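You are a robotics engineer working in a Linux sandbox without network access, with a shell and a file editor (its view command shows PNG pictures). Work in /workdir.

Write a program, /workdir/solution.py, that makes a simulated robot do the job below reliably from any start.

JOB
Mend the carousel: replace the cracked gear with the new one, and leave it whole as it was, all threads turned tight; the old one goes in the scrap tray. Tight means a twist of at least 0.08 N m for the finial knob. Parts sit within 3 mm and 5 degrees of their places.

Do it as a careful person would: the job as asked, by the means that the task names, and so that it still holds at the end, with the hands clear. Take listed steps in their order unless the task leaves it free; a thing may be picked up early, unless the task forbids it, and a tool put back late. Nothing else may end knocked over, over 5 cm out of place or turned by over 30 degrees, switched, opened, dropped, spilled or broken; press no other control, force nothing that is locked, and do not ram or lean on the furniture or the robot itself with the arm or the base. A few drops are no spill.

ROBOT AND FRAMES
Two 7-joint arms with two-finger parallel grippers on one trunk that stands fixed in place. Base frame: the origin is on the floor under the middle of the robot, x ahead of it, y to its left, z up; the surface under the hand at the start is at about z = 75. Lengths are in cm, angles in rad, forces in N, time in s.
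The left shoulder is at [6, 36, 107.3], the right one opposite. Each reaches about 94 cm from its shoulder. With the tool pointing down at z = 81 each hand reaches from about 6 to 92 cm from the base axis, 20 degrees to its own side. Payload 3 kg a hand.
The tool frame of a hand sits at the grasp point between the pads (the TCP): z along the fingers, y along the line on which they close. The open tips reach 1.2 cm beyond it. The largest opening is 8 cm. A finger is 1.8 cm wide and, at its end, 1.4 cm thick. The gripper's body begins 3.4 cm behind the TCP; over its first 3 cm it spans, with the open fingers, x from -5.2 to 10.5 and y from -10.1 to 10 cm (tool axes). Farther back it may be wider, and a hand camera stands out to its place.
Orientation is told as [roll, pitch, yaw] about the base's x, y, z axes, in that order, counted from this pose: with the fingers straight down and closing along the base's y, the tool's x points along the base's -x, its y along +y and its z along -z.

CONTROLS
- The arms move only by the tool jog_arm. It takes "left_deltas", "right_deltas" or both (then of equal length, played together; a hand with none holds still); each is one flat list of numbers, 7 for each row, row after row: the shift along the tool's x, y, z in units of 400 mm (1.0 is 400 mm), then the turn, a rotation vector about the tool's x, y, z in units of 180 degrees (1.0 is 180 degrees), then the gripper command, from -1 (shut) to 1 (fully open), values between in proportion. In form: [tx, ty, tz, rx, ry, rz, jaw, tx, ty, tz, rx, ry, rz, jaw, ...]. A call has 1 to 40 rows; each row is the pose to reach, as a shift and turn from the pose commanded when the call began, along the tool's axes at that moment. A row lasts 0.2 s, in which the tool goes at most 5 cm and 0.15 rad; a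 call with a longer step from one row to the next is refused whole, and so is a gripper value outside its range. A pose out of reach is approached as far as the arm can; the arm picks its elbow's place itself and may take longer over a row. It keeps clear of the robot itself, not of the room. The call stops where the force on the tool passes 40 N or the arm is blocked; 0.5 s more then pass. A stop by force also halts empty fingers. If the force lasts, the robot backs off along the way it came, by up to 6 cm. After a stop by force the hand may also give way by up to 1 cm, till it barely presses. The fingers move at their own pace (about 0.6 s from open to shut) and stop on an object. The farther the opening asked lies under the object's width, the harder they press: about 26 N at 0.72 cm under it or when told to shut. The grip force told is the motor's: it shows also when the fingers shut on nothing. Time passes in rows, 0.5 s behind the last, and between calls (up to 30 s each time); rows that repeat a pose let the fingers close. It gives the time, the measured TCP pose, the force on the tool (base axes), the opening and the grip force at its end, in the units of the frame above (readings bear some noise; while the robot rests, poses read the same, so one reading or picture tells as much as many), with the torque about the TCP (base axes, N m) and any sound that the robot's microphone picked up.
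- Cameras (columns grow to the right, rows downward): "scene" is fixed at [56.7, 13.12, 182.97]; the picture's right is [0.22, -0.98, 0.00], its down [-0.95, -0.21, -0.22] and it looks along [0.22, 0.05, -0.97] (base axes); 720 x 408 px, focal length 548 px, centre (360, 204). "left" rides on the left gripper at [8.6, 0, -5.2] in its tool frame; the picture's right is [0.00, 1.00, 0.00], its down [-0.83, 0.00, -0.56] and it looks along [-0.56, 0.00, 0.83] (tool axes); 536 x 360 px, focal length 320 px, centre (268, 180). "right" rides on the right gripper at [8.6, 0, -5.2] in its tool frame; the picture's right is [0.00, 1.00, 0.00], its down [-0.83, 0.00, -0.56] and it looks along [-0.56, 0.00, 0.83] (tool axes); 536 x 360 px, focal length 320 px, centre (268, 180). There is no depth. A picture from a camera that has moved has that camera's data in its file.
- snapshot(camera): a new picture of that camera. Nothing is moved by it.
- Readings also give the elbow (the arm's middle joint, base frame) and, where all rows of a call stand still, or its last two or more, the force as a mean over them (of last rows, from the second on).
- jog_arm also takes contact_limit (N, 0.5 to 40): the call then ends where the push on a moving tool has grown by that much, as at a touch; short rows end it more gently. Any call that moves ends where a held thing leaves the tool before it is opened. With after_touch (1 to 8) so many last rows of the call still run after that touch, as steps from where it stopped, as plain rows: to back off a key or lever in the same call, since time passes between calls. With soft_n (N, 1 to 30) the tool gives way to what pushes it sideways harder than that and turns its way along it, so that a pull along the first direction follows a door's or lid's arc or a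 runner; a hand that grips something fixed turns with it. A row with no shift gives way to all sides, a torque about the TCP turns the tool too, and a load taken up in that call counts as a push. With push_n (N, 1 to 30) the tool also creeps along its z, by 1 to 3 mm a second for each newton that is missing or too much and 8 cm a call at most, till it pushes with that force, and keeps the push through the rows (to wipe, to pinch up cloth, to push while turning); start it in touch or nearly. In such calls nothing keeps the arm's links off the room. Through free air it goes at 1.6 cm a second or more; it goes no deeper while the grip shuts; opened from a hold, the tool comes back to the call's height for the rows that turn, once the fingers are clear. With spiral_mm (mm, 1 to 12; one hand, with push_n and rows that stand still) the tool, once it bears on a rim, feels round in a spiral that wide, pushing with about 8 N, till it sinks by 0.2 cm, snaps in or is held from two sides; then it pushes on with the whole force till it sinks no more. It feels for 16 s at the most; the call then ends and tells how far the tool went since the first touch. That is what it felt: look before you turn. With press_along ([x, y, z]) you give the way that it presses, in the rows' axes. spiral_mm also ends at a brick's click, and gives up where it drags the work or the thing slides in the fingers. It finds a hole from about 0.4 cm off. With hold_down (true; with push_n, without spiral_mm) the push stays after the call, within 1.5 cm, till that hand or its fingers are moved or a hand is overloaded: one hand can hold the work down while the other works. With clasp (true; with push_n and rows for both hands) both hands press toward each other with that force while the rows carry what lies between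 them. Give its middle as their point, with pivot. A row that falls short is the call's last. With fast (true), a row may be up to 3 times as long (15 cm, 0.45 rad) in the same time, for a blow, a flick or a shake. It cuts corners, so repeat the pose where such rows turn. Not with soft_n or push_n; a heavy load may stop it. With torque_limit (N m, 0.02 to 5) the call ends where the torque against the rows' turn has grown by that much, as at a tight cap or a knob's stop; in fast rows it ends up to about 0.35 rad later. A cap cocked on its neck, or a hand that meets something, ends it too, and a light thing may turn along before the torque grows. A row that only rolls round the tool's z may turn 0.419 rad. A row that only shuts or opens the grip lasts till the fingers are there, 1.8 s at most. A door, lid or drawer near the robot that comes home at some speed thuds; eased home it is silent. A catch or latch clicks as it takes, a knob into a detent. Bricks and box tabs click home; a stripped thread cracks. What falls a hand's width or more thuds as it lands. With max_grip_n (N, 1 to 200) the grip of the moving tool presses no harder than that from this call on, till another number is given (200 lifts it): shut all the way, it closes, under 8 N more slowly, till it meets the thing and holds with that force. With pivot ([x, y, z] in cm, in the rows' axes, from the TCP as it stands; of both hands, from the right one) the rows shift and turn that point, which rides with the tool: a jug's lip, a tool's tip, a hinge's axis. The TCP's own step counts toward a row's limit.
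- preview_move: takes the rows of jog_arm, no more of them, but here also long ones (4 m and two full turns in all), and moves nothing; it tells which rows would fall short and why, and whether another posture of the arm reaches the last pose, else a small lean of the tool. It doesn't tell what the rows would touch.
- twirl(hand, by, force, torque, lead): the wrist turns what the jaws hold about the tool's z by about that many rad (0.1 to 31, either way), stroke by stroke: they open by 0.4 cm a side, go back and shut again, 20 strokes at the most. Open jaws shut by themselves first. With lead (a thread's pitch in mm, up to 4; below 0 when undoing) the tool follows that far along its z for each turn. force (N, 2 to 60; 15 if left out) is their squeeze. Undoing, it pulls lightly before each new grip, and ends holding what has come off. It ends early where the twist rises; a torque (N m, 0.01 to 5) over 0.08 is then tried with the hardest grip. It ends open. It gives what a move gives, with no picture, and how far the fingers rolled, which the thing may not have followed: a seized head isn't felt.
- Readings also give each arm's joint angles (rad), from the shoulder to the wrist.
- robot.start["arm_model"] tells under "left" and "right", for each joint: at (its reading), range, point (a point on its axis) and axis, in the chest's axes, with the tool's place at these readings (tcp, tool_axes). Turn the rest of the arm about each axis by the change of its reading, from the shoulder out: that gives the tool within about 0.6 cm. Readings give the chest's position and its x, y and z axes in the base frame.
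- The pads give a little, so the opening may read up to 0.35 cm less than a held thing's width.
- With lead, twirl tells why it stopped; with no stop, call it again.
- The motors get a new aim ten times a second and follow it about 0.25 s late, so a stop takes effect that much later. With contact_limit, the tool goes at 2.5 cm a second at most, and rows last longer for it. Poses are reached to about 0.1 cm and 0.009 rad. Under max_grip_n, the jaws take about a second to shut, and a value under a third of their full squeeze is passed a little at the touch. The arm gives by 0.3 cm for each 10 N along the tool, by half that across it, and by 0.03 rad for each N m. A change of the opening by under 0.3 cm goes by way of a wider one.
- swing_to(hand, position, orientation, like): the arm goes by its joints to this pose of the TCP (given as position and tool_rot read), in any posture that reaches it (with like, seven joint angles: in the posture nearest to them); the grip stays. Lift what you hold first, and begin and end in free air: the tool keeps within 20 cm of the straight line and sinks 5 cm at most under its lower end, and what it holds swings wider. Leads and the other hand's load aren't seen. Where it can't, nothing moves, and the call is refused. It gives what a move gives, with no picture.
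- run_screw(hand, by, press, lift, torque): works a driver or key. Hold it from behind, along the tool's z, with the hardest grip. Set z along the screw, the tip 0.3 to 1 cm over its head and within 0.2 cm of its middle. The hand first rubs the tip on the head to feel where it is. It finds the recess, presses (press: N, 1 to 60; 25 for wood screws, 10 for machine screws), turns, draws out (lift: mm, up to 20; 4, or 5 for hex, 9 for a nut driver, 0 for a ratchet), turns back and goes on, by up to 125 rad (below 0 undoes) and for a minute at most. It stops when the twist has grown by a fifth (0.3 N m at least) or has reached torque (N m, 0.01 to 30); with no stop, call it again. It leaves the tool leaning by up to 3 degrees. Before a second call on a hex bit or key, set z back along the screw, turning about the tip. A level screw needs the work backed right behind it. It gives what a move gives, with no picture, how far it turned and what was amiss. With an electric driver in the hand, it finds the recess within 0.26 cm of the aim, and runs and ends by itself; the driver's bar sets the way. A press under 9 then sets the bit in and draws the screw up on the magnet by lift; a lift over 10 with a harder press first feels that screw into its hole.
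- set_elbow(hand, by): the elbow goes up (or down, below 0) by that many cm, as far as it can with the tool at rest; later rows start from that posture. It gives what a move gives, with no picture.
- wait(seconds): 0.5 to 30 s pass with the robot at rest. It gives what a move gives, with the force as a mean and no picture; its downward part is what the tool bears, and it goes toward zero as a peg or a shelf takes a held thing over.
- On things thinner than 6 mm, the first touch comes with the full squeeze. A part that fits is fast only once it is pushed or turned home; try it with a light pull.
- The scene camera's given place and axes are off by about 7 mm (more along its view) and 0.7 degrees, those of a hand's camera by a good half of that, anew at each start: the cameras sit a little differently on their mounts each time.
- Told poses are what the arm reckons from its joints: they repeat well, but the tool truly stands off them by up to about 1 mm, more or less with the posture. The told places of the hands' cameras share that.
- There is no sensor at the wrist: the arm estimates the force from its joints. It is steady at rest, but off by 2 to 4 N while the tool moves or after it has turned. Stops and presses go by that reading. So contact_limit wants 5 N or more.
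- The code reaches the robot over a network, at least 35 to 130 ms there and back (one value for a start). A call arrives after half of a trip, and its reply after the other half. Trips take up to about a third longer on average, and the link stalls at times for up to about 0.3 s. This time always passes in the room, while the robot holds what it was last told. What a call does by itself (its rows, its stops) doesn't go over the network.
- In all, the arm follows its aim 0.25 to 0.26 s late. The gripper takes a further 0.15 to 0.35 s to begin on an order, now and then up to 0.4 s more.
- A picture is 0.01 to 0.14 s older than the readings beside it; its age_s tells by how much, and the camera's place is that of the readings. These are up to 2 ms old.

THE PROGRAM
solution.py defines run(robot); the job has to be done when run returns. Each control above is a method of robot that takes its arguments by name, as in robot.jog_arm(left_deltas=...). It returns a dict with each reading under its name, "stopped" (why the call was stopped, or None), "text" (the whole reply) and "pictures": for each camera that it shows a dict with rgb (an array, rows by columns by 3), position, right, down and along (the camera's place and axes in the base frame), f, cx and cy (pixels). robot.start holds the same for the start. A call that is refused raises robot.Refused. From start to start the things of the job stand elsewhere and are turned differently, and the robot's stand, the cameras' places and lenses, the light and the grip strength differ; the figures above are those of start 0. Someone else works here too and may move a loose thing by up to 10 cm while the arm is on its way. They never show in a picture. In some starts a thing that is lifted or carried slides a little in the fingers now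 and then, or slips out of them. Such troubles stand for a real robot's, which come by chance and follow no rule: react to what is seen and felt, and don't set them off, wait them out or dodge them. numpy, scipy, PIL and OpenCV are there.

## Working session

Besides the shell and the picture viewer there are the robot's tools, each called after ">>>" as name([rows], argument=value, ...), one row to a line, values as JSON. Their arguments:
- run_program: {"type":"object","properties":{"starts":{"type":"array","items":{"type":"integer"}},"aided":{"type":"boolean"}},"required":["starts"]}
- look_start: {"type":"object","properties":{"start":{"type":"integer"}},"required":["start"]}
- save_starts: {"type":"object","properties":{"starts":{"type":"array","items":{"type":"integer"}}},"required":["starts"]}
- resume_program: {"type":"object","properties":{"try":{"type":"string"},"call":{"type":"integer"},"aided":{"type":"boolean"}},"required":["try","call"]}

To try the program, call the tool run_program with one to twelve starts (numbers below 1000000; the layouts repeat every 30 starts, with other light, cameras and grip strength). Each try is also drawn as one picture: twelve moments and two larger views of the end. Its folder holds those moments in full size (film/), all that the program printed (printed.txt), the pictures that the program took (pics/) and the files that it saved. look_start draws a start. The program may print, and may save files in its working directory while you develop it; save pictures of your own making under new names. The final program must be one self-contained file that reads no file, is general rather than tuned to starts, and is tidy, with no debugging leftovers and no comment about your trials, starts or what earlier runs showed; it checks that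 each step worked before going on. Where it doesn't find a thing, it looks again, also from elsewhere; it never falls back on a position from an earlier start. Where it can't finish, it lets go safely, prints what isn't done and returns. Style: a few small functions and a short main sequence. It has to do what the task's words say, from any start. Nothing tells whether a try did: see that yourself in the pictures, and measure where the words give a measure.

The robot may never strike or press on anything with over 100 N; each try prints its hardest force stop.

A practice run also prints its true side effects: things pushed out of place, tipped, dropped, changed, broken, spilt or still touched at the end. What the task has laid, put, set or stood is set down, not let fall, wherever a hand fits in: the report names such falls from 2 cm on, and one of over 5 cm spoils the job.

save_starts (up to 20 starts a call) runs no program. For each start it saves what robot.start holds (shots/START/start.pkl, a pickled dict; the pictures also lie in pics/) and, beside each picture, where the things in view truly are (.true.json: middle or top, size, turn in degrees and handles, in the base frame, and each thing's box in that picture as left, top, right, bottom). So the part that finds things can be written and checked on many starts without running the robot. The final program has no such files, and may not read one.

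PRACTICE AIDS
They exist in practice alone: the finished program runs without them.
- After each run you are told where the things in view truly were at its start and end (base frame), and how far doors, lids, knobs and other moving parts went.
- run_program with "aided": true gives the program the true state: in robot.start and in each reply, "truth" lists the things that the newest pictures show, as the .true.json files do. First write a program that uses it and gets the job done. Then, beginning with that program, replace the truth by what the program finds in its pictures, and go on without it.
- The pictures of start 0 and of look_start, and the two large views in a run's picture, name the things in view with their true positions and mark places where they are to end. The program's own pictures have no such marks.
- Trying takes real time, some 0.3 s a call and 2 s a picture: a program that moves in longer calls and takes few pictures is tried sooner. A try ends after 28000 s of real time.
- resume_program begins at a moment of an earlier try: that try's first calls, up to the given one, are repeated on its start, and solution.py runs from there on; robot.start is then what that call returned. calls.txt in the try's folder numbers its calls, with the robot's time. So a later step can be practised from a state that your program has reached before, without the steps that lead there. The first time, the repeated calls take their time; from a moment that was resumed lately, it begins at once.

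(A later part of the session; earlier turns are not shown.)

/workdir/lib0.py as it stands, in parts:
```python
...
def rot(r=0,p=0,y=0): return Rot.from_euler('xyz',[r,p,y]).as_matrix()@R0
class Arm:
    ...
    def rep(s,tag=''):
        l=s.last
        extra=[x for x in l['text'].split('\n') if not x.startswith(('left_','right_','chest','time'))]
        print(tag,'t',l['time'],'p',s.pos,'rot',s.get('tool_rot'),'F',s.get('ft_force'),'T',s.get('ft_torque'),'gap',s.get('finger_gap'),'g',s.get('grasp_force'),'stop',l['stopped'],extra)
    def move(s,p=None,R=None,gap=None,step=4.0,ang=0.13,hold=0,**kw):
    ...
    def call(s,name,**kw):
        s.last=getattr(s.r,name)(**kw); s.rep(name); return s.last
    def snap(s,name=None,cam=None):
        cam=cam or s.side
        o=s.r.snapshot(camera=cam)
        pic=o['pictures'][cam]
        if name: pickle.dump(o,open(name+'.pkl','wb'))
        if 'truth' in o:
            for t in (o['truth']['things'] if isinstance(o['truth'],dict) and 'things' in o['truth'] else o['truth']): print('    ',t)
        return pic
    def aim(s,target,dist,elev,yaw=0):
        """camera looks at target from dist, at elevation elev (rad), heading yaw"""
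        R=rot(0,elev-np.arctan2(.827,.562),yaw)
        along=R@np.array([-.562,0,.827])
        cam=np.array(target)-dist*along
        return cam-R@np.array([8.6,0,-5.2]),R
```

>>> run_program(starts=[0], aided=true)

```text
start 0: the program ran to its end; ended at 22 s after 21 calls; force stops 1, the hardest at 40 N; side effects: none; picture: runs/003_start0/film.png
truly, at the start (base frame, cm): carousel base middle [75.5, 21.3, 82.2], turned -57.0 degrees; base lid middle [75.5, 21.3, 78.6], turned -57.0 degrees; car platform middle [75.5, 21.3, 82.8], turned -57.0 degrees; striped canopy middle [75.5, 21.3, 86.5], turned -57.0 degrees; new gear middle [70.8, 35.1, 75.9], turned -169.0 degrees; finial knob middle [75.5, 21.3, 89.8], turned -57.0 degrees; scrap tray top [81.7, -6.0, 75.4], turned -65.0 degrees; scrap tray middle [81.7, -6.0, 76.5], turned -65.0 degrees
truly, at the end (base frame, cm): carousel base middle [75.5, 21.3, 82.2], turned -57.0 degrees; base lid middle [75.5, 21.3, 78.6], turned -57.0 degrees; car platform middle [75.5, 21.3, 82.8], turned -58.0 degrees; striped canopy middle [75.5, 21.3, 86.5], turned -57.0 degrees; new gear middle [70.8, 35.1, 75.9], turned -169.0 degrees; finial knob middle [75.5, 21.3, 89.8], turned -57.0 degrees; scrap tray top [81.7, -6.0, 75.4], turned -65.0 degrees; scrap tray middle [81.7, -6.0, 76.5], turned -65.0 degrees; leaflet middle [108.9, 39.0, 88.3], turned -83.0 degrees
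, 'yaw': -58.0, 'tilt': 0, 'foot_top_z': [79.7, 85.9]}
     {'name': 'striped canopy', 'centre': [75.5, 21.3, 86.6], 'size': [12.4, 12.4, 4.2], 'yaw': -58.0, 'tilt': 3, 'foot_top_z': [84.1, 89.0]}
     {'name': 'new gear', 'centre': [70.8, 35.1, 75.9], 'size': [3.1, 3.1, 1.8], 'yaw': -169.0, 'tilt': 0, 'foot_top_z': [75.0, 76.8]}
     {'name': 'finial knob', 'centre': [75.5, 21.3, 89.8], 'size': [2.4, 2.4, 2.1], 'yaw': -57.0, 'tilt': 0, 'foot_top_z': [88.7, 90.8]}
     {'name': 'scrap tray', 'top': [81.7, -6.0, 75.4], 'size': [12.0, 9.0], 'yaw': -65.0}
     {'name': 'scrap tray', 'centre': [81.7, -6.0, 76.5], 'size': [13.0, 10.0, 3.0], 'yaw': -65.0, 'tilt': 0, 'foot_top_z': [75.0, 78.0]}
     {'name': 'leaflet', 'centre': [108.9, 39.0, 88.3], 'size': [42.0, 19.3, 26.5], 'yaw': -83.0, 'tilt': 0, 'foot_top_z': [75.0, 101.5]}
move t 20.8 p [ 70.78  34.92 100.01] rot [ 0.003 -0.005  0.003] F [ 1.4  0.2 -0.6] T [-0.12  0.23  0.01] gap 8.01 g 0.1 stop None ["left joints allow a turn about the tool's z of: [3.491, -2.618]", 'stops so far: 1, the hardest at 40 N']
move t 22.1 p [75.51 21.38 94.96] rot [0.003 0.001 0.005] F [0.7 1.5 0.6] T [-0.22  0.1   0.06] gap 8.01 g 0.1 stop None ["left joints allow a turn about the tool's z of: [3.665, -2.269]", 'stops so far: 1, the hardest at 40 N']
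     {'name': 'carousel base', 'centre': [75.5, 21.3, 82.2], 'size': [11.6, 11.6, 14.3], 'yaw': -57.0, 'tilt': 0, 'foot_top_z': [75.0, 89.3]}
     {'name': 'base lid', 'centre': [75.5, 21.3, 78.6], 'size': [11.6, 11.6, 2.0], 'yaw': -57.0, 'tilt': 0, 'foot_top_z': [77.6, 79.6]}
     {'name': 'car platform', 'centre': [75.5, 21.3, 82.8], 'size': [12.0, 12.0, 6.1], 'yaw': -58.0, 'tilt': 0, 'foot_top_z': [79.7, 85.9]}
     {'name': 'striped canopy', 'centre': [75.5, 21.3, 86.5], 'size': [12.4, 12.4, 4.2], 'yaw': -57.0, 'tilt': 0, 'foot_top_z': [84.4, 88.7]}
     {'name': 'new gear', 'centre': [70.8, 35.1, 75.9], 'size': [3.1, 3.1, 1.8], 'yaw': -169.0, 'tilt': 0, 'foot_top_z': [75.0, 76.8]}
     {'name': 'finial knob', 'centre': [75.5, 21.3, 89.8], 'size': [2.4, 2.4, 2.1], 'yaw': -57.0, 'tilt': 0, 'foot_top_z': [88.7, 90.8]}
     {'name': 'scrap tray', 'top': [81.7, -6.0, 75.4], 'size': [12.0, 9.0], 'yaw': -65.0}
     {'name': 'scrap tray', 'centre': [81.7, -6.0, 76.5], 'size': [13.0, 10.0, 3.0], 'yaw': -65.0, 'tilt': 0, 'foot_top_z': [75.0, 78.0]}
     {'name': 'leaflet', 'centre': [108.9, 39.0, 88.3], 'size': [42.0, 19.3, 26.5], 'yaw': -83.0, 'tilt': 0, 'foot_top_z': [75.0, 101.5]}
```

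```bash
cd /workdir/runs/003_start0; ls . pics film; cat calls.txt; grep -v "^    " printed.txt | cut -c1-400 | tail -n +2
```

```text
.:
c1.pkl
c2.pkl
c3.pkl
calls.txt
film
film.png
g1.pkl
leaf.pkl
leaf0.pkl
leaf1.pkl
leaf2.pkl
leaf3.pkl
pics
printed.txt
solution.py

film:
00_0s.png
01_0s.png
02_6s.png
03_6s.png
04_11s.png
05_11s.png
06_17s.png
07_17s.png
08_22s.png
09_22s.png
10_22s.png
11_22s.png

pics:
000_left.json
000_left.png
000_right.json
000_right.png
000_scene.json
000_scene.png
002_left.json
002_left.png
004_left.json
004_left.png
006_left.json
006_left.png
009_left.json
009_left.png
011_left.json
011_left.png
015_left.json
015_left.png
017_left.json
017_left.png
021_left.json
021_left.png
025_left.json
025_left.png
1 2.8 s jog_arm
2 2.9 s snapshot
3 3.9 s jog_arm
4 4.0 s snapshot
5 4.8 s jog_arm
6 4.8 s snapshot
7 5.6 s jog_arm
8 5.7 s snapshot
9 6.5 s jog_arm
10 6.6 s snapshot
11 9.4 s jog_arm
12 11.2 s jog_arm
13 11.3 s snapshot
14 14.8 s jog_arm
15 14.9 s snapshot
16 17.1 s jog_arm
17 19.1 s jog_arm
18 19.2 s snapshot
19 20.8 s jog_arm
20 22.1 s jog_arm
21 22.2 s snapshot
move t 2.8 p [ 89.75  36.05 106.23] rot [ 0.002 -0.257 -0.004] F [-0.3 -0.1  0.2] T [0.03 0.05 0.1 ] gap 8.01 g 0.1 stop None ['left hand out of reach, approached as far as the arm can: row 9 (row 9: the arm is stretched; short by 2.5 cm and 0.017 rad)', "left joints allow a turn about the tool's z of: [3.665, -2.094]"]
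dict_keys(['stopped', 'text', 'time', 'left_position', 'left_tool_rot', 'left_ft_force', 'left_ft_torque', 'left_finger_gap', 'left_grasp_force', 'left_joint angles', 'left_elbow', 'left hand out of reach, approached as far as the arm can', 'right_position', 'right_tool_rot', 'right_ft_force', 'right_ft_torque', 'right_finger_gap', 'right_grasp_force', 'right_joint angles', 'right_elbow', "left jo
move t 3.9 p [ 89.75  36.05 106.19] rot [ 0.002 -0.257 -0.004] F [ 0.   0.  -0.3] T [0.08 0.12 0.1 ] gap 8.01 g 0.2 stop None ['left hand out of reach, approached as far as the arm can: row 1 (row 1: the arm is stretched; short by 3.5 cm and 0.0 rad)', "left joints allow a turn about the tool's z of: [3.665, -2.094]"]
move t 4.8 p [ 89.75  35.94 106.19] rot [ 0.004 -0.257 -0.004] F [-0.3 -0.3 -0.4] T [0.11 0.07 0.1 ] gap 8.01 g 0.0 stop None ['left hand out of reach, approached as far as the arm can: row 1 (row 1: the arm is stretched; short by 3.5 cm and 0.0 rad)', "left joints allow a turn about the tool's z of: [3.665, -2.094]"]
move t 5.6 p [ 89.82  36.08 105.88] rot [ 0.002 -0.258 -0.003] F [0.2 0.3 0.1] T [0.02 0.16 0.05] gap 8.01 g 0.1 stop None ['left hand out of reach, approached as far as the arm can: row 1 (row 1: the arm is stretched; short by 3.4 cm and 0.0 rad)', "left joints allow a turn about the tool's z of: [3.665, -2.094]"]
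move t 6.5 p [ 89.9   35.97 105.71] rot [ 0.002 -0.258 -0.003] F [ 0.6 -0.8  0.5] T [0.15 0.1  0.1 ] gap 8.01 g 0.2 stop None ['left hand out of reach, approached as far as the arm can: row 1 (row 1: the arm is stretched; short by 3.3 cm and 0.0 rad)', "left joints allow a turn about the tool's z of: [3.665, -2.094]"]
move t 9.4 p [ 60.02  35.95 104.83] rot [-0.002 -0.001  0.   ] F [0.8 0.7 0.1] T [-0.05  0.2   0.1 ] gap 8.01 g 0.0 stop None ["left joints allow a turn about the tool's z of: [3.491, -1.92]"]
move t 11.2 p [66.23 21.31 92.92] rot [-0.002 -0.475  0.002] F [0.6 1.5 0.8] T [-0.02  0.18 -0.04] gap 8.01 g 0.0 stop None ["left joints allow a turn about the tool's z of: [4.712, -2.618]"]
move t 14.8 p [63.17 21.28 88.42] rot [-0.002 -0.874  0.002] F [2.7 2.  1.3] T [-0.15  0.45  0.01] gap 8.01 g 0.0 stop None ["left joints allow a turn about the tool's z of: [2.793, -4.189]"]
move t 17.1 p [ 59.96  36.05 100.05] rot [ 0.002 -0.002  0.003] F [0.8 0.5 1.1] T [-0.02  0.06  0.  ] gap 8.01 g 0.1 stop None ["left joints allow a turn about the tool's z of: [3.491, -2.793]"]
move t 19.1 p [70.01 35.23 81.39] rot [ 0.     0.011 -0.006] F [-3.4  3.4  3. ] T [-0.49 -0.09 -0.3 ] gap 8.01 g 0.0 stop stopped in row 6 (left hand): the force on the tool passed its limit at 40 N (the readings are from after the stop); the commanded pose is now the measured one ["left joints allow a turn about the tool's z of: [4.189, -2.618]", 'stops so far: 1, the hardest at 40 N', 'stopped i
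move t 20.8 p [ 70.78  34.92 100.01] rot [ 0.003 -0.005  0.003] F [ 1.4  0.2 -0.6] T [-0.12  0.23  0.01] gap 8.01 g 0.1 stop None ["left joints allow a turn about the tool's z of: [3.491, -2.618]", 'stops so far: 1, the hardest at 40 N']
move t 22.1 p [75.51 21.38 94.96] rot [0.003 0.001 0.005] F [0.7 1.5 0.6] T [-0.22  0.1   0.06] gap 8.01 g 0.1 stop None ["left joints allow a turn about the tool's z of: [3.665, -2.269]", 'stops so far: 1, the hardest at 40 N']
```

View /workdir/runs/003_start0/film.png

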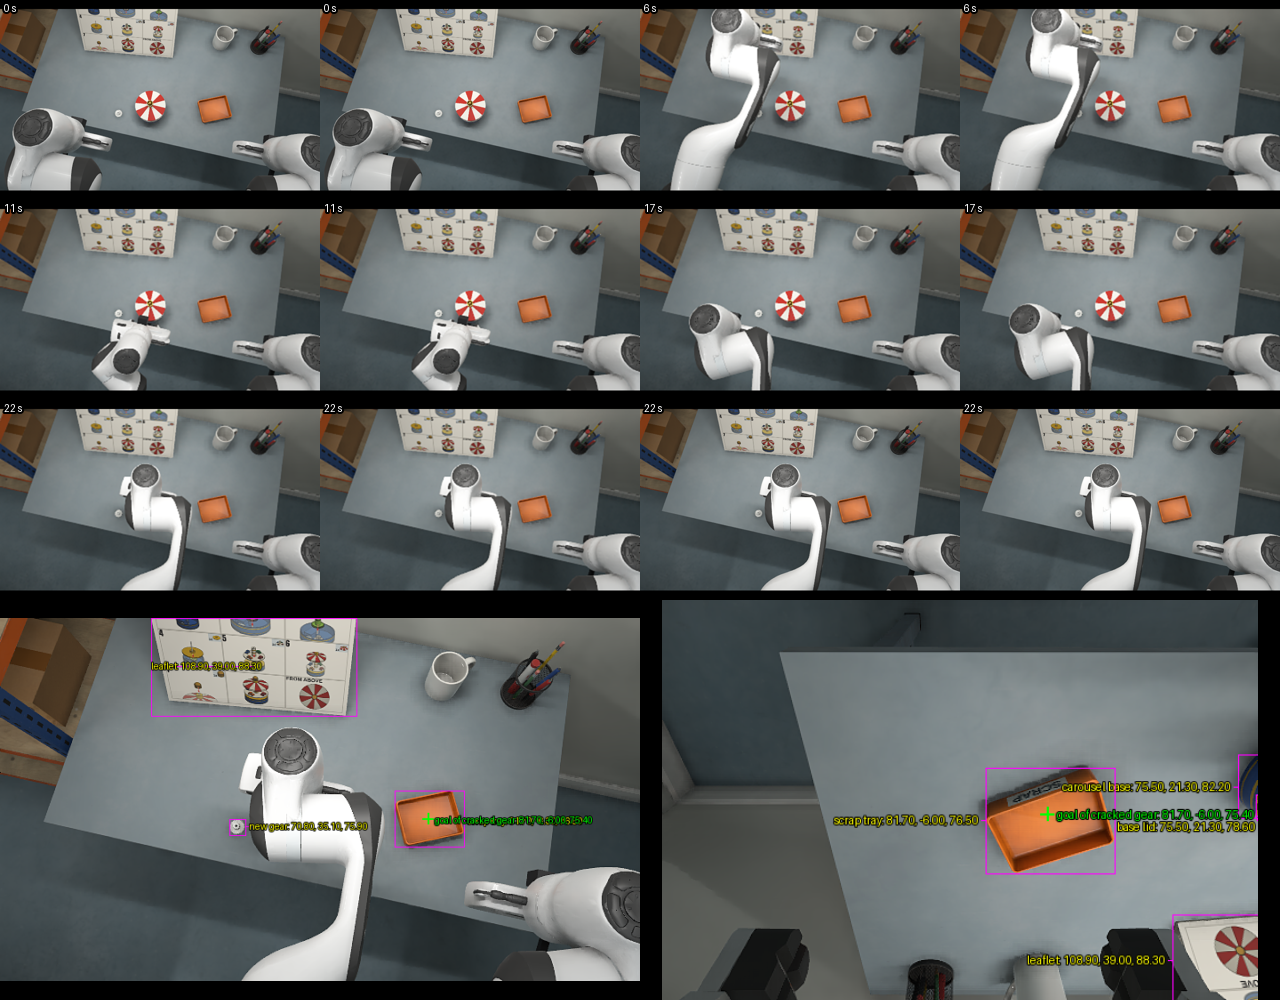

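```bash
cd /workdir; cat > mont.py <<'E'
import sys, cv2, numpy as np, glob, os
# usage: mont.py out scale cols files...
out,sc,cols=sys.argv[1],float(sys.argv[2]),int(sys.argv[3])
ims=[]
for f in sys.argv[4:]:
    im=cv2.imread(f)
    if 'scene' not in f and ('left' in f or 'right' in f): im=im[::-1,::-1]
    im=cv2.resize(im,(int(536*sc),int(360*sc)),interpolation=cv2.INTER_CUBIC if sc>=1 else cv2.INTER_AREA)
    cv2.putText(im,f.replace('runs/','').replace('pics/','')[-28:],(4,14),0,0.45,(0,255,255),1)
    ims.append(im)
while len(ims)%cols: ims.append(ims[0]*0)
cv2.imwrite(out,np.vstack([np.hstack(ims[i:i+cols]) for i in range(0,len(ims),cols)]))
E
P=runs/003_start0/pics; python3 mont.py pics/a.png 2.5 1 $P/002_left.png; python3 mont.py pics/b.png 1.7 2 $P/0{15,17,21,25}_left.png
```

```text
(no output)
```

View /workdir/pics/a.png

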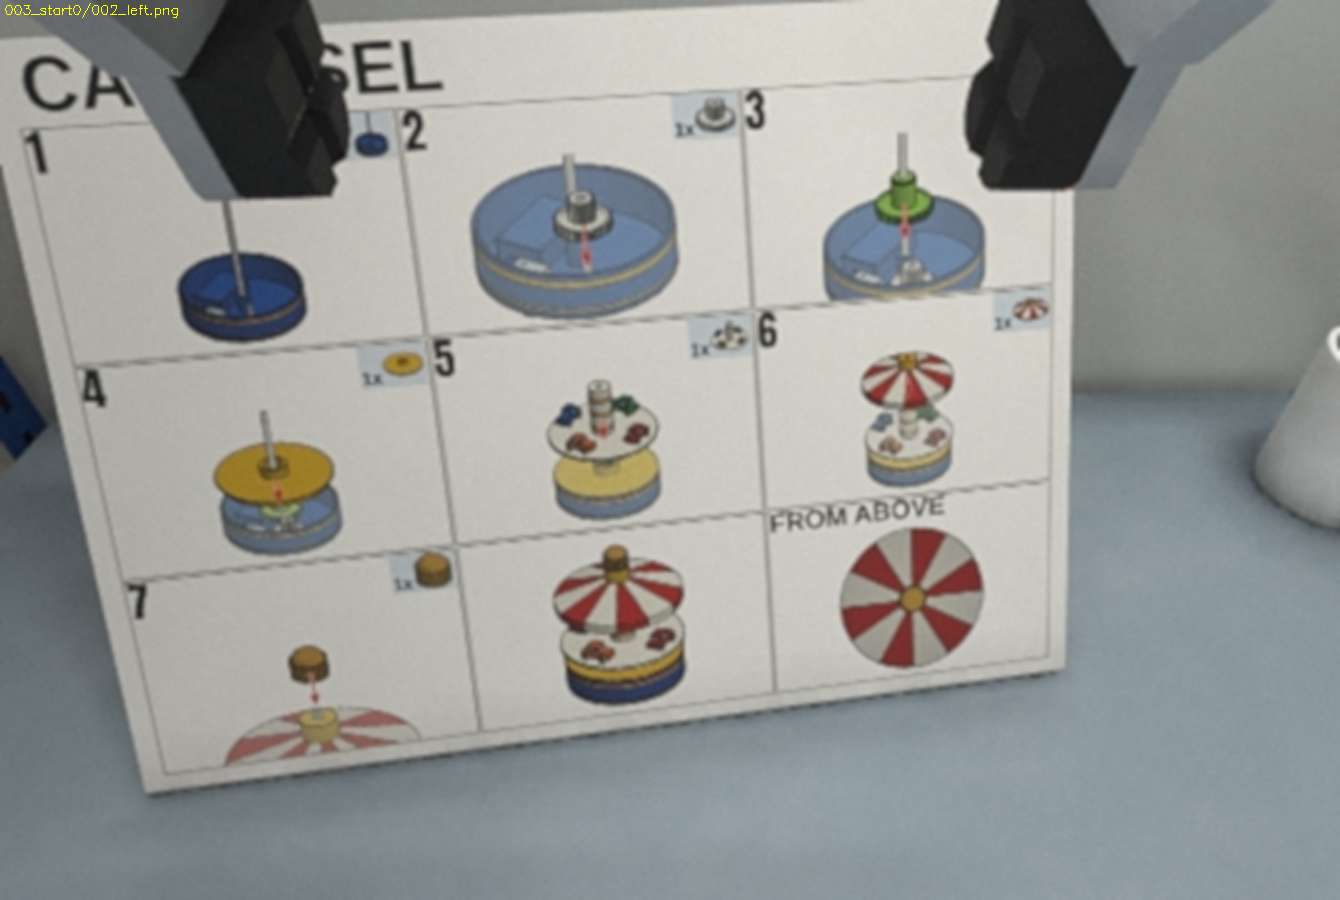

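View /workdir/pics/b.png

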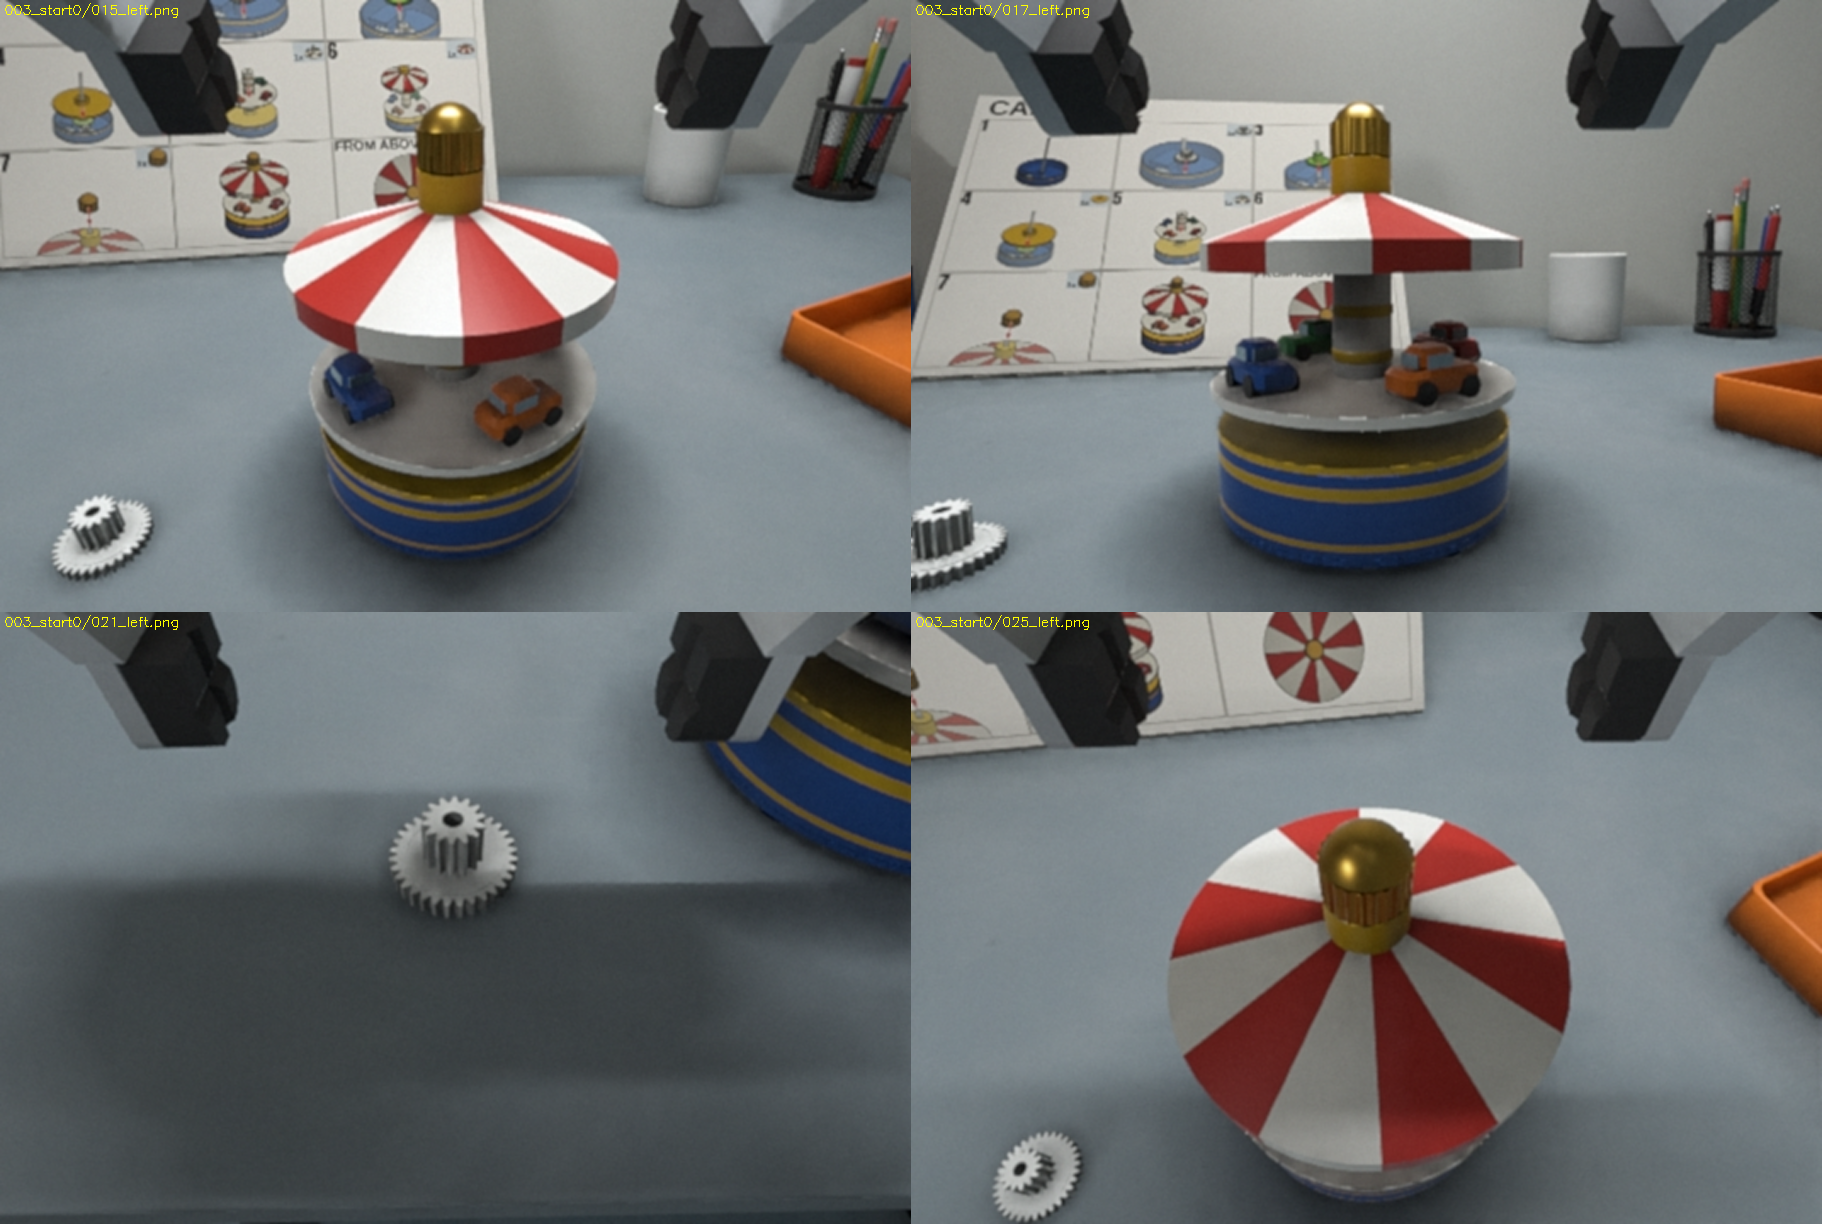

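```bash
cd /workdir; sed -i "s/for t in (o\['truth'\]\['things'\].*/print('    ', ' | '.join(f\"{t['name']} {t['centre']} y{t['yaw']:.0f} t{t['tilt']}\" for t in o['truth'] if 'centre' in t and t['name'] not in ('leaflet','scrap tray')))/" lib0.py; sed -i "s/if not x.startswith(('left_','right_','chest','time'))/if not x.startswith(('left_','right_','chest','time','stops so','stopped in'))/" lib0.py; head -c 300 runs/003_start0/printed.txt; cat lib0.py > solution.py; cat >> solution.py <<'E'
def run(robot):
    L=Arm(robot,'left'); Rr=Arm(robot,'right')
    L.move([55,25,100],rot(),gap=2)
    Rr.last=L.last
    p,R=Rr.aim([52.5,25,106],30,0.0,np.pi/2)
    Rr.move([52.5,-12,110],rot(0,0,np.pi/2))
    Rr.move(p-[0,8,0],R); Rr.snap('h0')
    Rr.move(p,R); Rr.snap('h1')
    L.move(None,rot(0,0,np.pi/4)); Rr.snap('h2')
    L.move(None,rot(0,0,np.pi/2)); Rr.snap('h3')
    L.move(None,rot(0,0,0))
    L.move(None,rot(0,0,-np.pi/4)); Rr.snap('h4')
    L.move(None,rot(0,0,-np.pi/2)); Rr.snap('h5')
    Rr.move([52.5,-20,110],rot(0,0,0))
    L.move([75.5,21.3,100],rot(),gap=4)
    L.move([75.5,21.3,90.0],rot(),step=2,hold=1)
    L.move([75.5,21.3,90.0],rot());L.snap('k0')
    L.call('twirl',hand='left',by=-31,force=15,lead=-1.0); L.snap('k1')
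    L.move(L.pos+[0,0,1],contact_limit=6); L.snap('k2')
E
```

```text
[{'name': 'carousel base', 'centre': [75.5, 21.3, 82.2], 'size': [11.6, 11.6, 14.3], 'yaw': -57.0, 'tilt': 0, 'foot_top_z': [75.0, 89.3]}, {'name': 'base lid', 'centre': [75.5, 21.3, 78.6], 'size': [11.6, 11.6, 2.0], 'yaw': -57.0, 'tilt': 0, 'foot_top_z': [77.6, 79.6]}, {'name': 'car platform', 'cen
```

>>> run_program(starts=[0], aided=true)

```text
start 0: the program ran to its end; ended at 95 s after 24 calls; force stops 0; side effects: none; picture: runs/004_start0/film.png
truly, at the start (base frame, cm): carousel base middle [75.5, 21.3, 82.2], turned -57.0 degrees; base lid middle [75.5, 21.3, 78.6], turned -57.0 degrees; car platform middle [75.5, 21.3, 82.8], turned -57.0 degrees; striped canopy middle [75.5, 21.3, 86.5], turned -57.0 degrees; new gear middle [70.8, 35.1, 75.9], turned -169.0 degrees; finial knob middle [75.5, 21.3, 89.8], turned -57.0 degrees; scrap tray top [81.7, -6.0, 75.4], turned -65.0 degrees; scrap tray middle [81.7, -6.0, 76.5], turned -65.0 degrees
truly, at the end (base frame, cm): carousel base middle [75.5, 21.3, 82.2], turned -55.0 degrees; base lid middle [75.5, 21.3, 78.6], turned -55.0 degrees; car platform middle [75.5, 21.3, 82.8], turned -55.0 degrees; striped canopy middle [75.5, 21.3, 86.5], turned -55.0 degrees; new gear middle [70.8, 35.1, 75.9], turned -169.0 degrees; finial knob middle [75.5, 21.3, 90.0], turned 13.0 degrees; scrap tray top [81.7, -6.0, 75.4], turned -65.0 degrees; scrap tray middle [81.7, -6.0, 76.5], turned -65.0 degrees; leaflet middle [108.9, 39.0, 88.3], turned -83.0 degrees
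 t0 | car platform [75.5, 21.3, 82.8] y-57 t0 | striped canopy [75.5, 21.3, 86.5] y-57 t0 | new gear [70.8, 35.1, 75.9] y-169 t0 | finial knob [75.5, 21.3, 89.8] y-57 t0
move t 20.9 p [54.94 24.96 99.99] rot [ 0.002  0.002 -1.571] F [ 1.8 -1.2 -0.9] T [ 0.02  0.64 -0.12] gap 2.04 g 0.0 stop None ["left joints allow a turn about the tool's z of: [2.269, -3.316]"]
     carousel base [75.5, 21.3, 82.2] y-57 t0 | base lid [75.5, 21.3, 78.6] y-57 t0 | car platform [75.5, 21.3, 82.8] y-57 t0 | striped canopy [75.5, 21.3, 86.5] y-57 t0 | new gear [70.8, 35.1, 75.9] y-169 t0 | finial knob [75.5, 21.3, 89.8] y-57 t0
move t 24.5 p [ 52.72 -20.04 110.08] rot [ 0.    -0.002  0.   ] F [ 0.3 -0.4  1.1] T [0.06 0.02 0.  ] gap 8.01 g 0.1 stop None ["right joints allow a turn about the tool's z of: [1.745, -4.014]"]
move t 27.7 p [75.52 21.38 99.95] rot [0.005 0.007 0.009] F [0.1 0.8 0.3] T [-0.12  0.02 -0.07] gap 4.03 g 0.0 stop None ["left joints allow a turn about the tool's z of: [4.189, -2.094]"]
move t 29.5 p [75.62 21.29 89.98] rot [-0.002 -0.005 -0.005] F [ 1.1  0.4 -0.1] T [-0.01  0.16  0.11] gap 4.03 g 0.0 stop None ["left joints allow a turn about the tool's z of: [4.189, -2.094]"]
move t 30.3 p [75.43 21.27 90.02] rot [-0.002 -0.005 -0.005] F [ 0.8  0.9 -0.2] T [-0.05 -0.03  0.03] gap 4.03 g 0.0 stop None ["left joints allow a turn about the tool's z of: [4.189, -2.094]"]
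     carousel base [75.5, 21.3, 82.2] y-57 t0 | base lid [75.5, 21.3, 78.6] y-57 t0 | car platform [75.5, 21.3, 82.8] y-57 t0 | striped canopy [75.5, 21.3, 86.5] y-57 t0 | new gear [70.8, 35.1, 75.9] y-169 t0 | finial knob [75.5, 21.3, 89.8] y-57 t0
twirl t 93.8 p [75.52 21.29 90.33] rot [-0.004 -0.007  1.756] F [0.9 2.2 1.2] T [-0.21 -0.23  0.31] gap 3.75 g 0.0 stop None ['fingers rolled: -14.312', 'strokes: 6']
     carousel base [75.5, 21.3, 82.2] y-55 t0 | base lid [75.5, 21.3, 78.6] y-55 t0 | car platform [75.5, 21.3, 82.8] y-55 t0 | striped canopy [75.5, 21.3, 86.5] y-55 t0 | new gear [70.8, 35.1, 75.9] y-169 t0 | finial knob [75.5, 21.3, 90.0] y13 t0
move t 94.9 p [75.5  21.3  91.32] rot [-0.004 -0.007  1.756] F [ 0.1 -0.2  0.5] T [ 0.07 -0.02 -0.05] gap 4.03 g 0.1 stop None ["left joints allow a turn about the tool's z of: [5.934, -0.349]"]
     carousel base [75.5, 21.3, 82.2] y-55 t0 | base lid [75.5, 21.3, 78.6] y-55 t0 | car platform [75.5, 21.3, 82.8] y-55 t0 | striped canopy [75.5, 21.3, 86.5] y-55 t0 | new gear [70.8, 35.1, 75.9] y-169 t0 | finial knob [75.5, 21.3, 90.0] y13 t0
```

```bash
cd /workdir; grep -v "^    " runs/004_start0/printed.txt | cut -c1-300 | head -10; ls runs/004_start0/pics/*png; P=runs/004_start0/pics; python3 mont.py pics/b.png 1.7 2 $(ls $P/*right.png | tail -n +2)
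```

```text
move t 2.1 p [55.03 25.08 99.98] rot [-0.002  0.     0.   ] F [ 0.7 -0.4 -0.6] T [0.08 0.   0.02] gap 2.04 g 0.2 stop None ["left joints allow a turn about the tool's z of: [3.84, -1.745]"]
move t 5.3 p [ 52.47 -12.05 109.96] rot [-0.002  0.     1.576] F [ 2.5 -0.5  2.7] T [0.15 0.21 0.37] gap 8.01 g 0.0 stop None ["right joints allow a turn about the tool's z of: [3.142, -2.443]"]
move t 7.5 p [ 52.57  -3.84 110.22] rot [-0.002 -0.971  1.567] F [0.4 2.5 2.9] T [-0.19 -0.05  0.51] gap 8.01 g 0.0 stop None ["right joints allow a turn about the tool's z of: [3.84, -1.571]"]
move t 8.6 p [ 52.46   4.15 110.23] rot [ 0.007 -0.977  1.56 ] F [0.9 2.3 3.5] T [-0.37  0.08  0.49] gap 8.01 g 0.0 stop None ["right joints allow a turn about the tool's z of: [3.84, -1.745]"]
move t 11.4 p [ 54.97  24.95 100.04] rot [ 0.    -0.002  0.785] F [0.8 0.7 0.4] T [ 0.08 -0.07  0.21] gap 2.04 g 0.0 stop None ["left joints allow a turn about the tool's z of: [4.538, -1.047]"]
move t 13.5 p [ 54.99  24.96 100.03] rot [ 0.    -0.003  1.571] F [0.7 0.8 0.5] T [-0.06 -0.24  0.27] gap 2.04 g 0.0 stop None ["left joints allow a turn about the tool's z of: [5.411, -0.175]"]
move t 16.8 p [ 54.98  24.96 100.03] rot [-0.004  0.    -0.002] F [1.5 0.3 0.5] T [-0.09  0.21  0.08] gap 2.04 g 0.0 stop None ["left joints allow a turn about the tool's z of: [3.84, -1.745]"]
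move t 18.8 p [ 55.    25.   100.03] rot [-0.003  0.    -0.787] F [ 0.1 -0.9 -0.9] T [ 0.12  0.24 -0.03] gap 2.04 g 0.0 stop None ["left joints allow a turn about the tool's z of: [2.967, -2.618]"]
move t 20.9 p [54.94 24.96 99.99] rot [ 0.002  0.002 -1.571] F [ 1.8 -1.2 -0.9] T [ 0.02  0.64 -0.12] gap 2.04 g 0.0 stop None ["left joints allow a turn about the tool's z of: [2.269, -3.316]"]
move t 24.5 p [ 52.72 -20.04 110.08] rot [ 0.    -0.002  0.   ] F [ 0.3 -0.4  1.1] T [0.06 0.02 0.  ] gap 8.01 g 0.1 stop None ["right joints allow a turn about the tool's z of: [1.745, -4.014]"]
runs/004_start0/pics/000_left.png
runs/004_start0/pics/000_right.png
runs/004_start0/pics/000_scene.png
runs/004_start0/pics/005_right.png
runs/004_start0/pics/007_right.png
runs/004_start0/pics/010_right.png
runs/004_start0/pics/012_right.png
runs/004_start0/pics/016_right.png
runs/004_start0/pics/018_right.png
runs/004_start0/pics/025_left.png
runs/004_start0/pics/028_left.png
runs/004_start0/pics/030_left.png
```

View /workdir/pics/b.png

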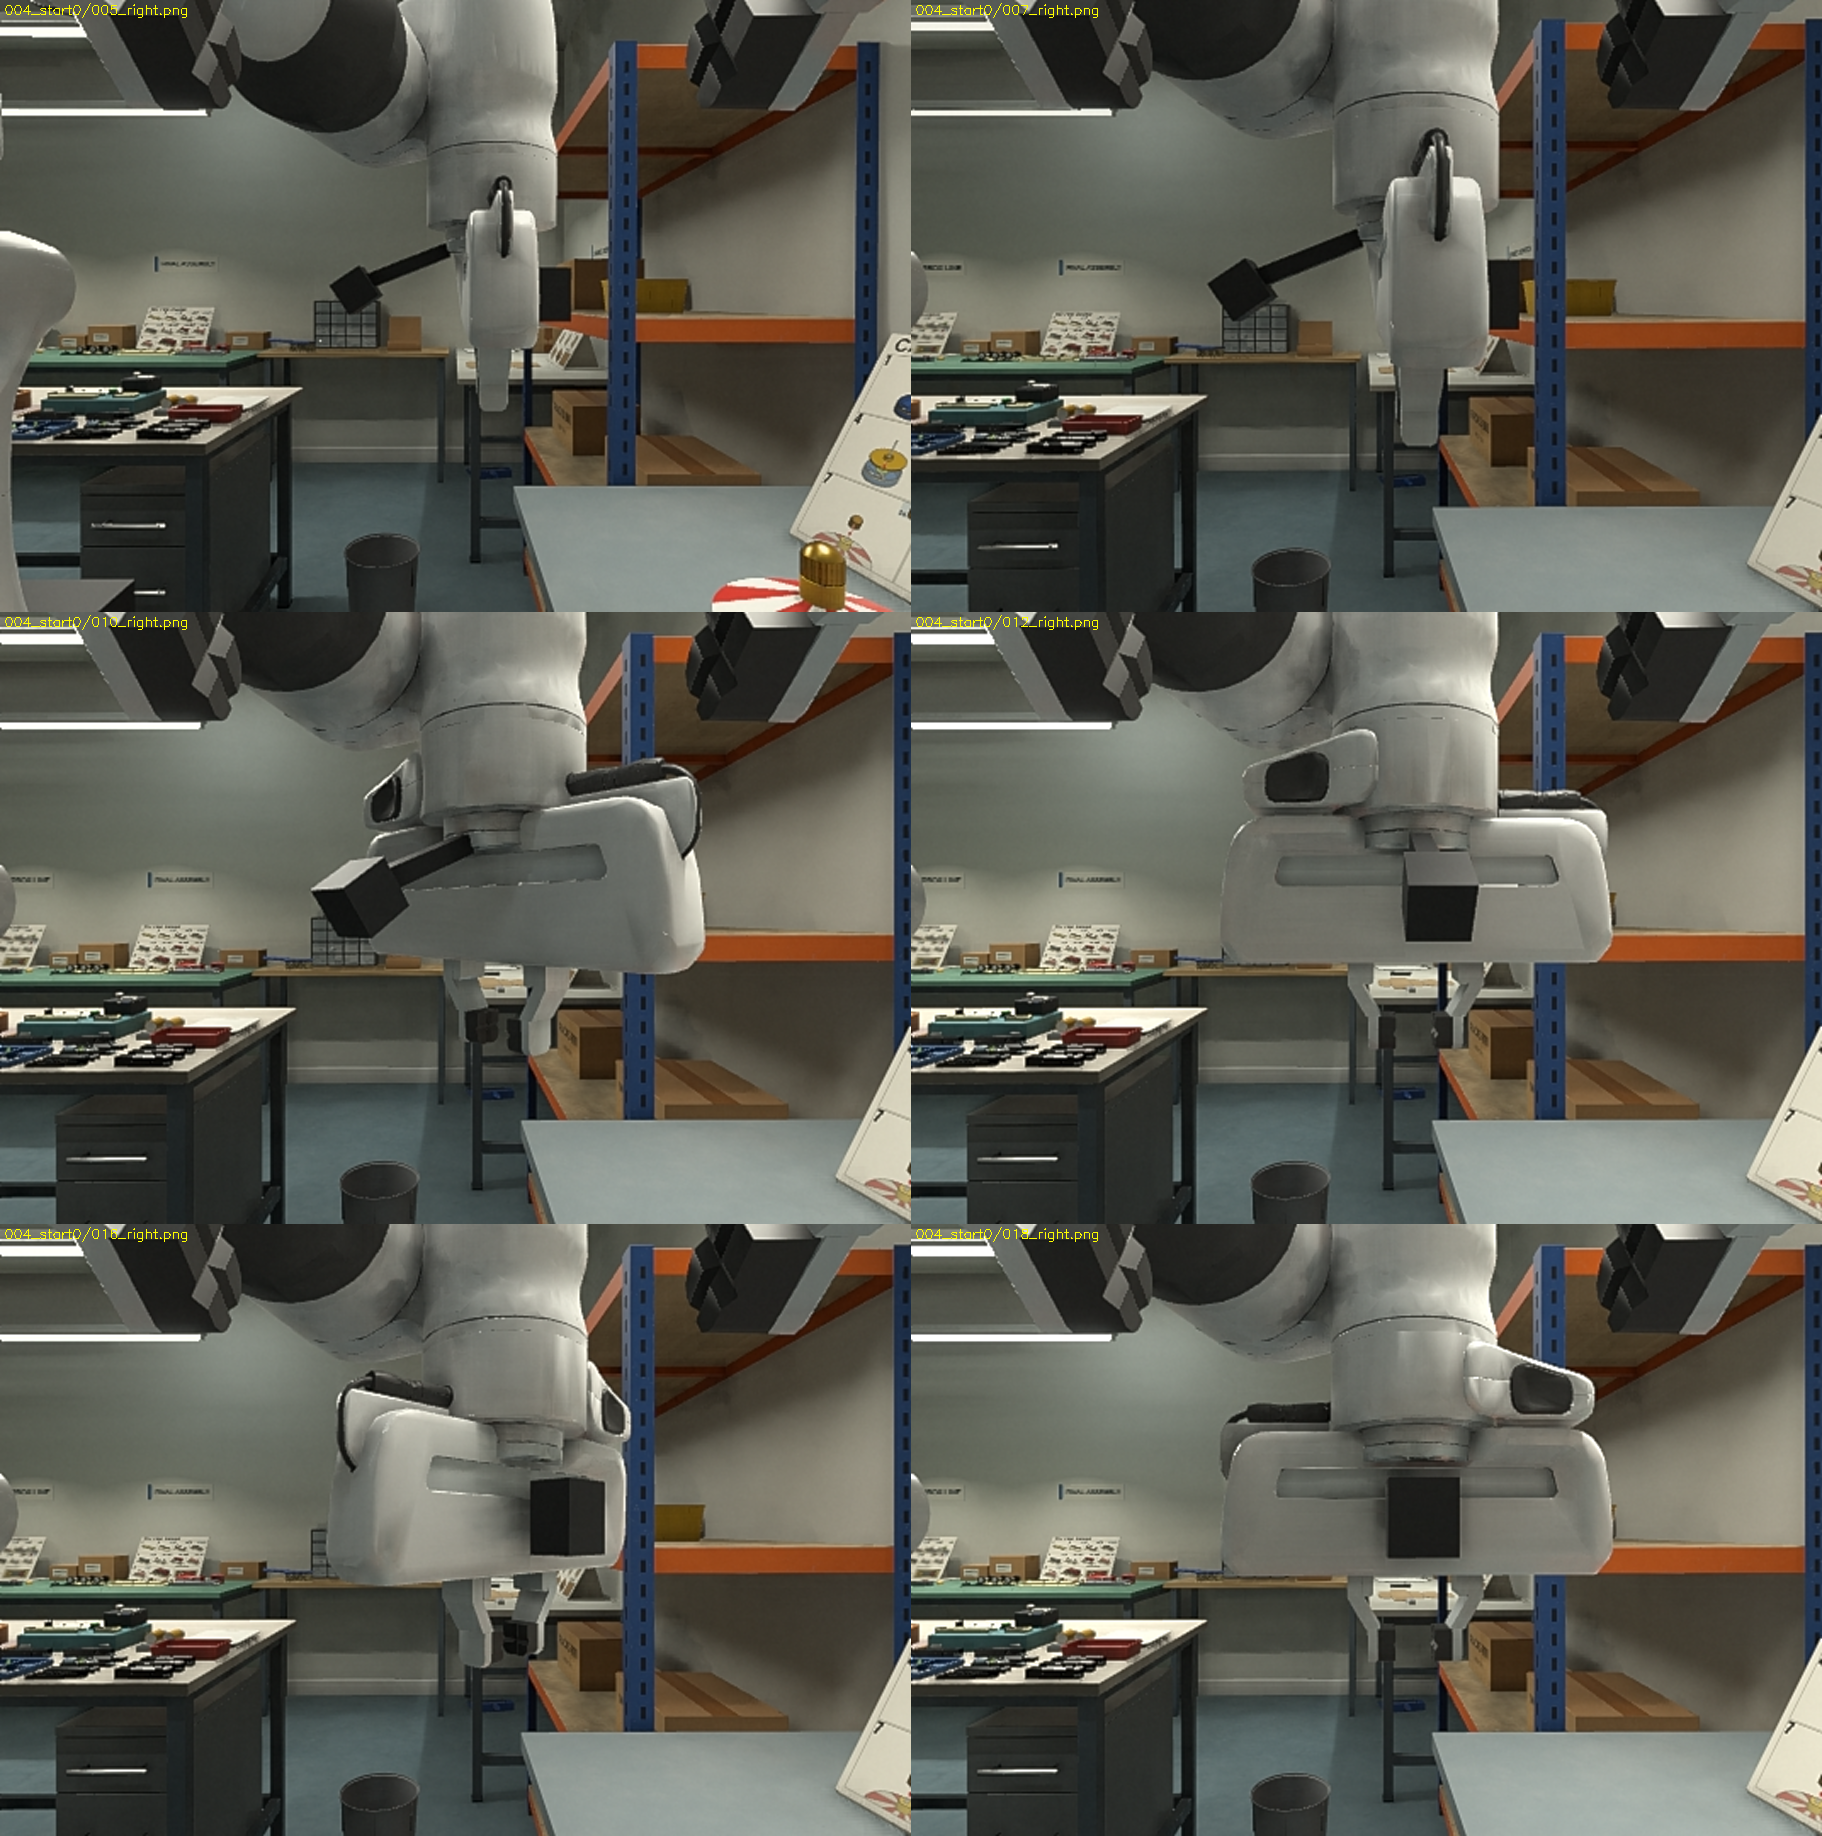

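```bash
cd /workdir; cat > vis.py <<'E'
import numpy as np, cv2, pickle
from lib0 import rot
def proj(pic,P):
    d=np.asarray(P,float)-pic['position']
    z=d@pic['along']
    return np.stack([pic['cx']+pic['f']*(d@pic['right'])/z, pic['cy']+pic['f']*(d@pic['down'])/z],-1)
def plane(pic,o,u,v,ur,vr,res=50,grid=True):
    U,V=np.meshgrid(np.arange(ur[0],ur[1],1/res),np.arange(vr[1],vr[0],-1/res))
    P=np.array(o)+U[...,None]*np.array(u)+V[...,None]*np.array(v)
    q=(proj(pic,P)-0.5).astype(np.float32)
    im=cv2.remap(pic['rgb'][...,::-1].copy(),q[...,0],q[...,1],cv2.INTER_CUBIC)
    if grid:
        ov=im.copy()
        for a in range(int(np.ceil(ur[0])),int(ur[1])+1):
            x=int((a-ur[0])*res); cv2.line(ov,(x,0),(x,9999),(0,255,255),1); cv2.putText(im,str(a),(x+2,12),0,.4,(0,255,255))
        for a in range(int(np.ceil(vr[0])),int(vr[1])+1):
            y=int((vr[1]-a)*res); cv2.line(ov,(0,y),(9999,y),(0,255,255),1); cv2.putText(im,str(a),(2,y-2),0,.4,(0,255,255))
        im=cv2.addWeighted(im,.75,ov,.25,0)
    return im
E
python3 -c "
from vis import *
o=pickle.load(open('runs/004_start0/h1.pkl','rb'));R=rot(*o['left_tool_rot'])
a=plane(o['pictures']['right'],o['left_position'],R[:,0],-R[:,2],(-7,12),(-2,18),40)
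o=pickle.load(open('runs/004_start0/h5.pkl','rb'));R=rot(*o['left_tool_rot'])
b=plane(o['pictures']['right'],o['left_position'],R[:,1],-R[:,2],(-12,12),(-2,18),40)
cv2.imwrite('pics/a.png',np.hstack([a,b]))
im=o['pictures']['right']['rgb'][::-1,::-1,::-1]
z=np.hstack([im[:80,50:170],im[:80,370:490]])
z=(255*(z/255.)**0.5).astype(np.uint8)
cv2.imwrite('pics/b.png',cv2.resize(z,None,fx=6,fy=6,interpolation=cv2.INTER_CUBIC))
"
```

```text
Traceback (most recent call last):
  File "<string>", line 3, in <module>
    o=pickle.load(open('runs/004_start0/h1.pkl','rb'));R=rot(*o['left_tool_rot'])
                                                              ~^^^^^^^^^^^^^^^^^
KeyError: 'left_tool_rot'
```

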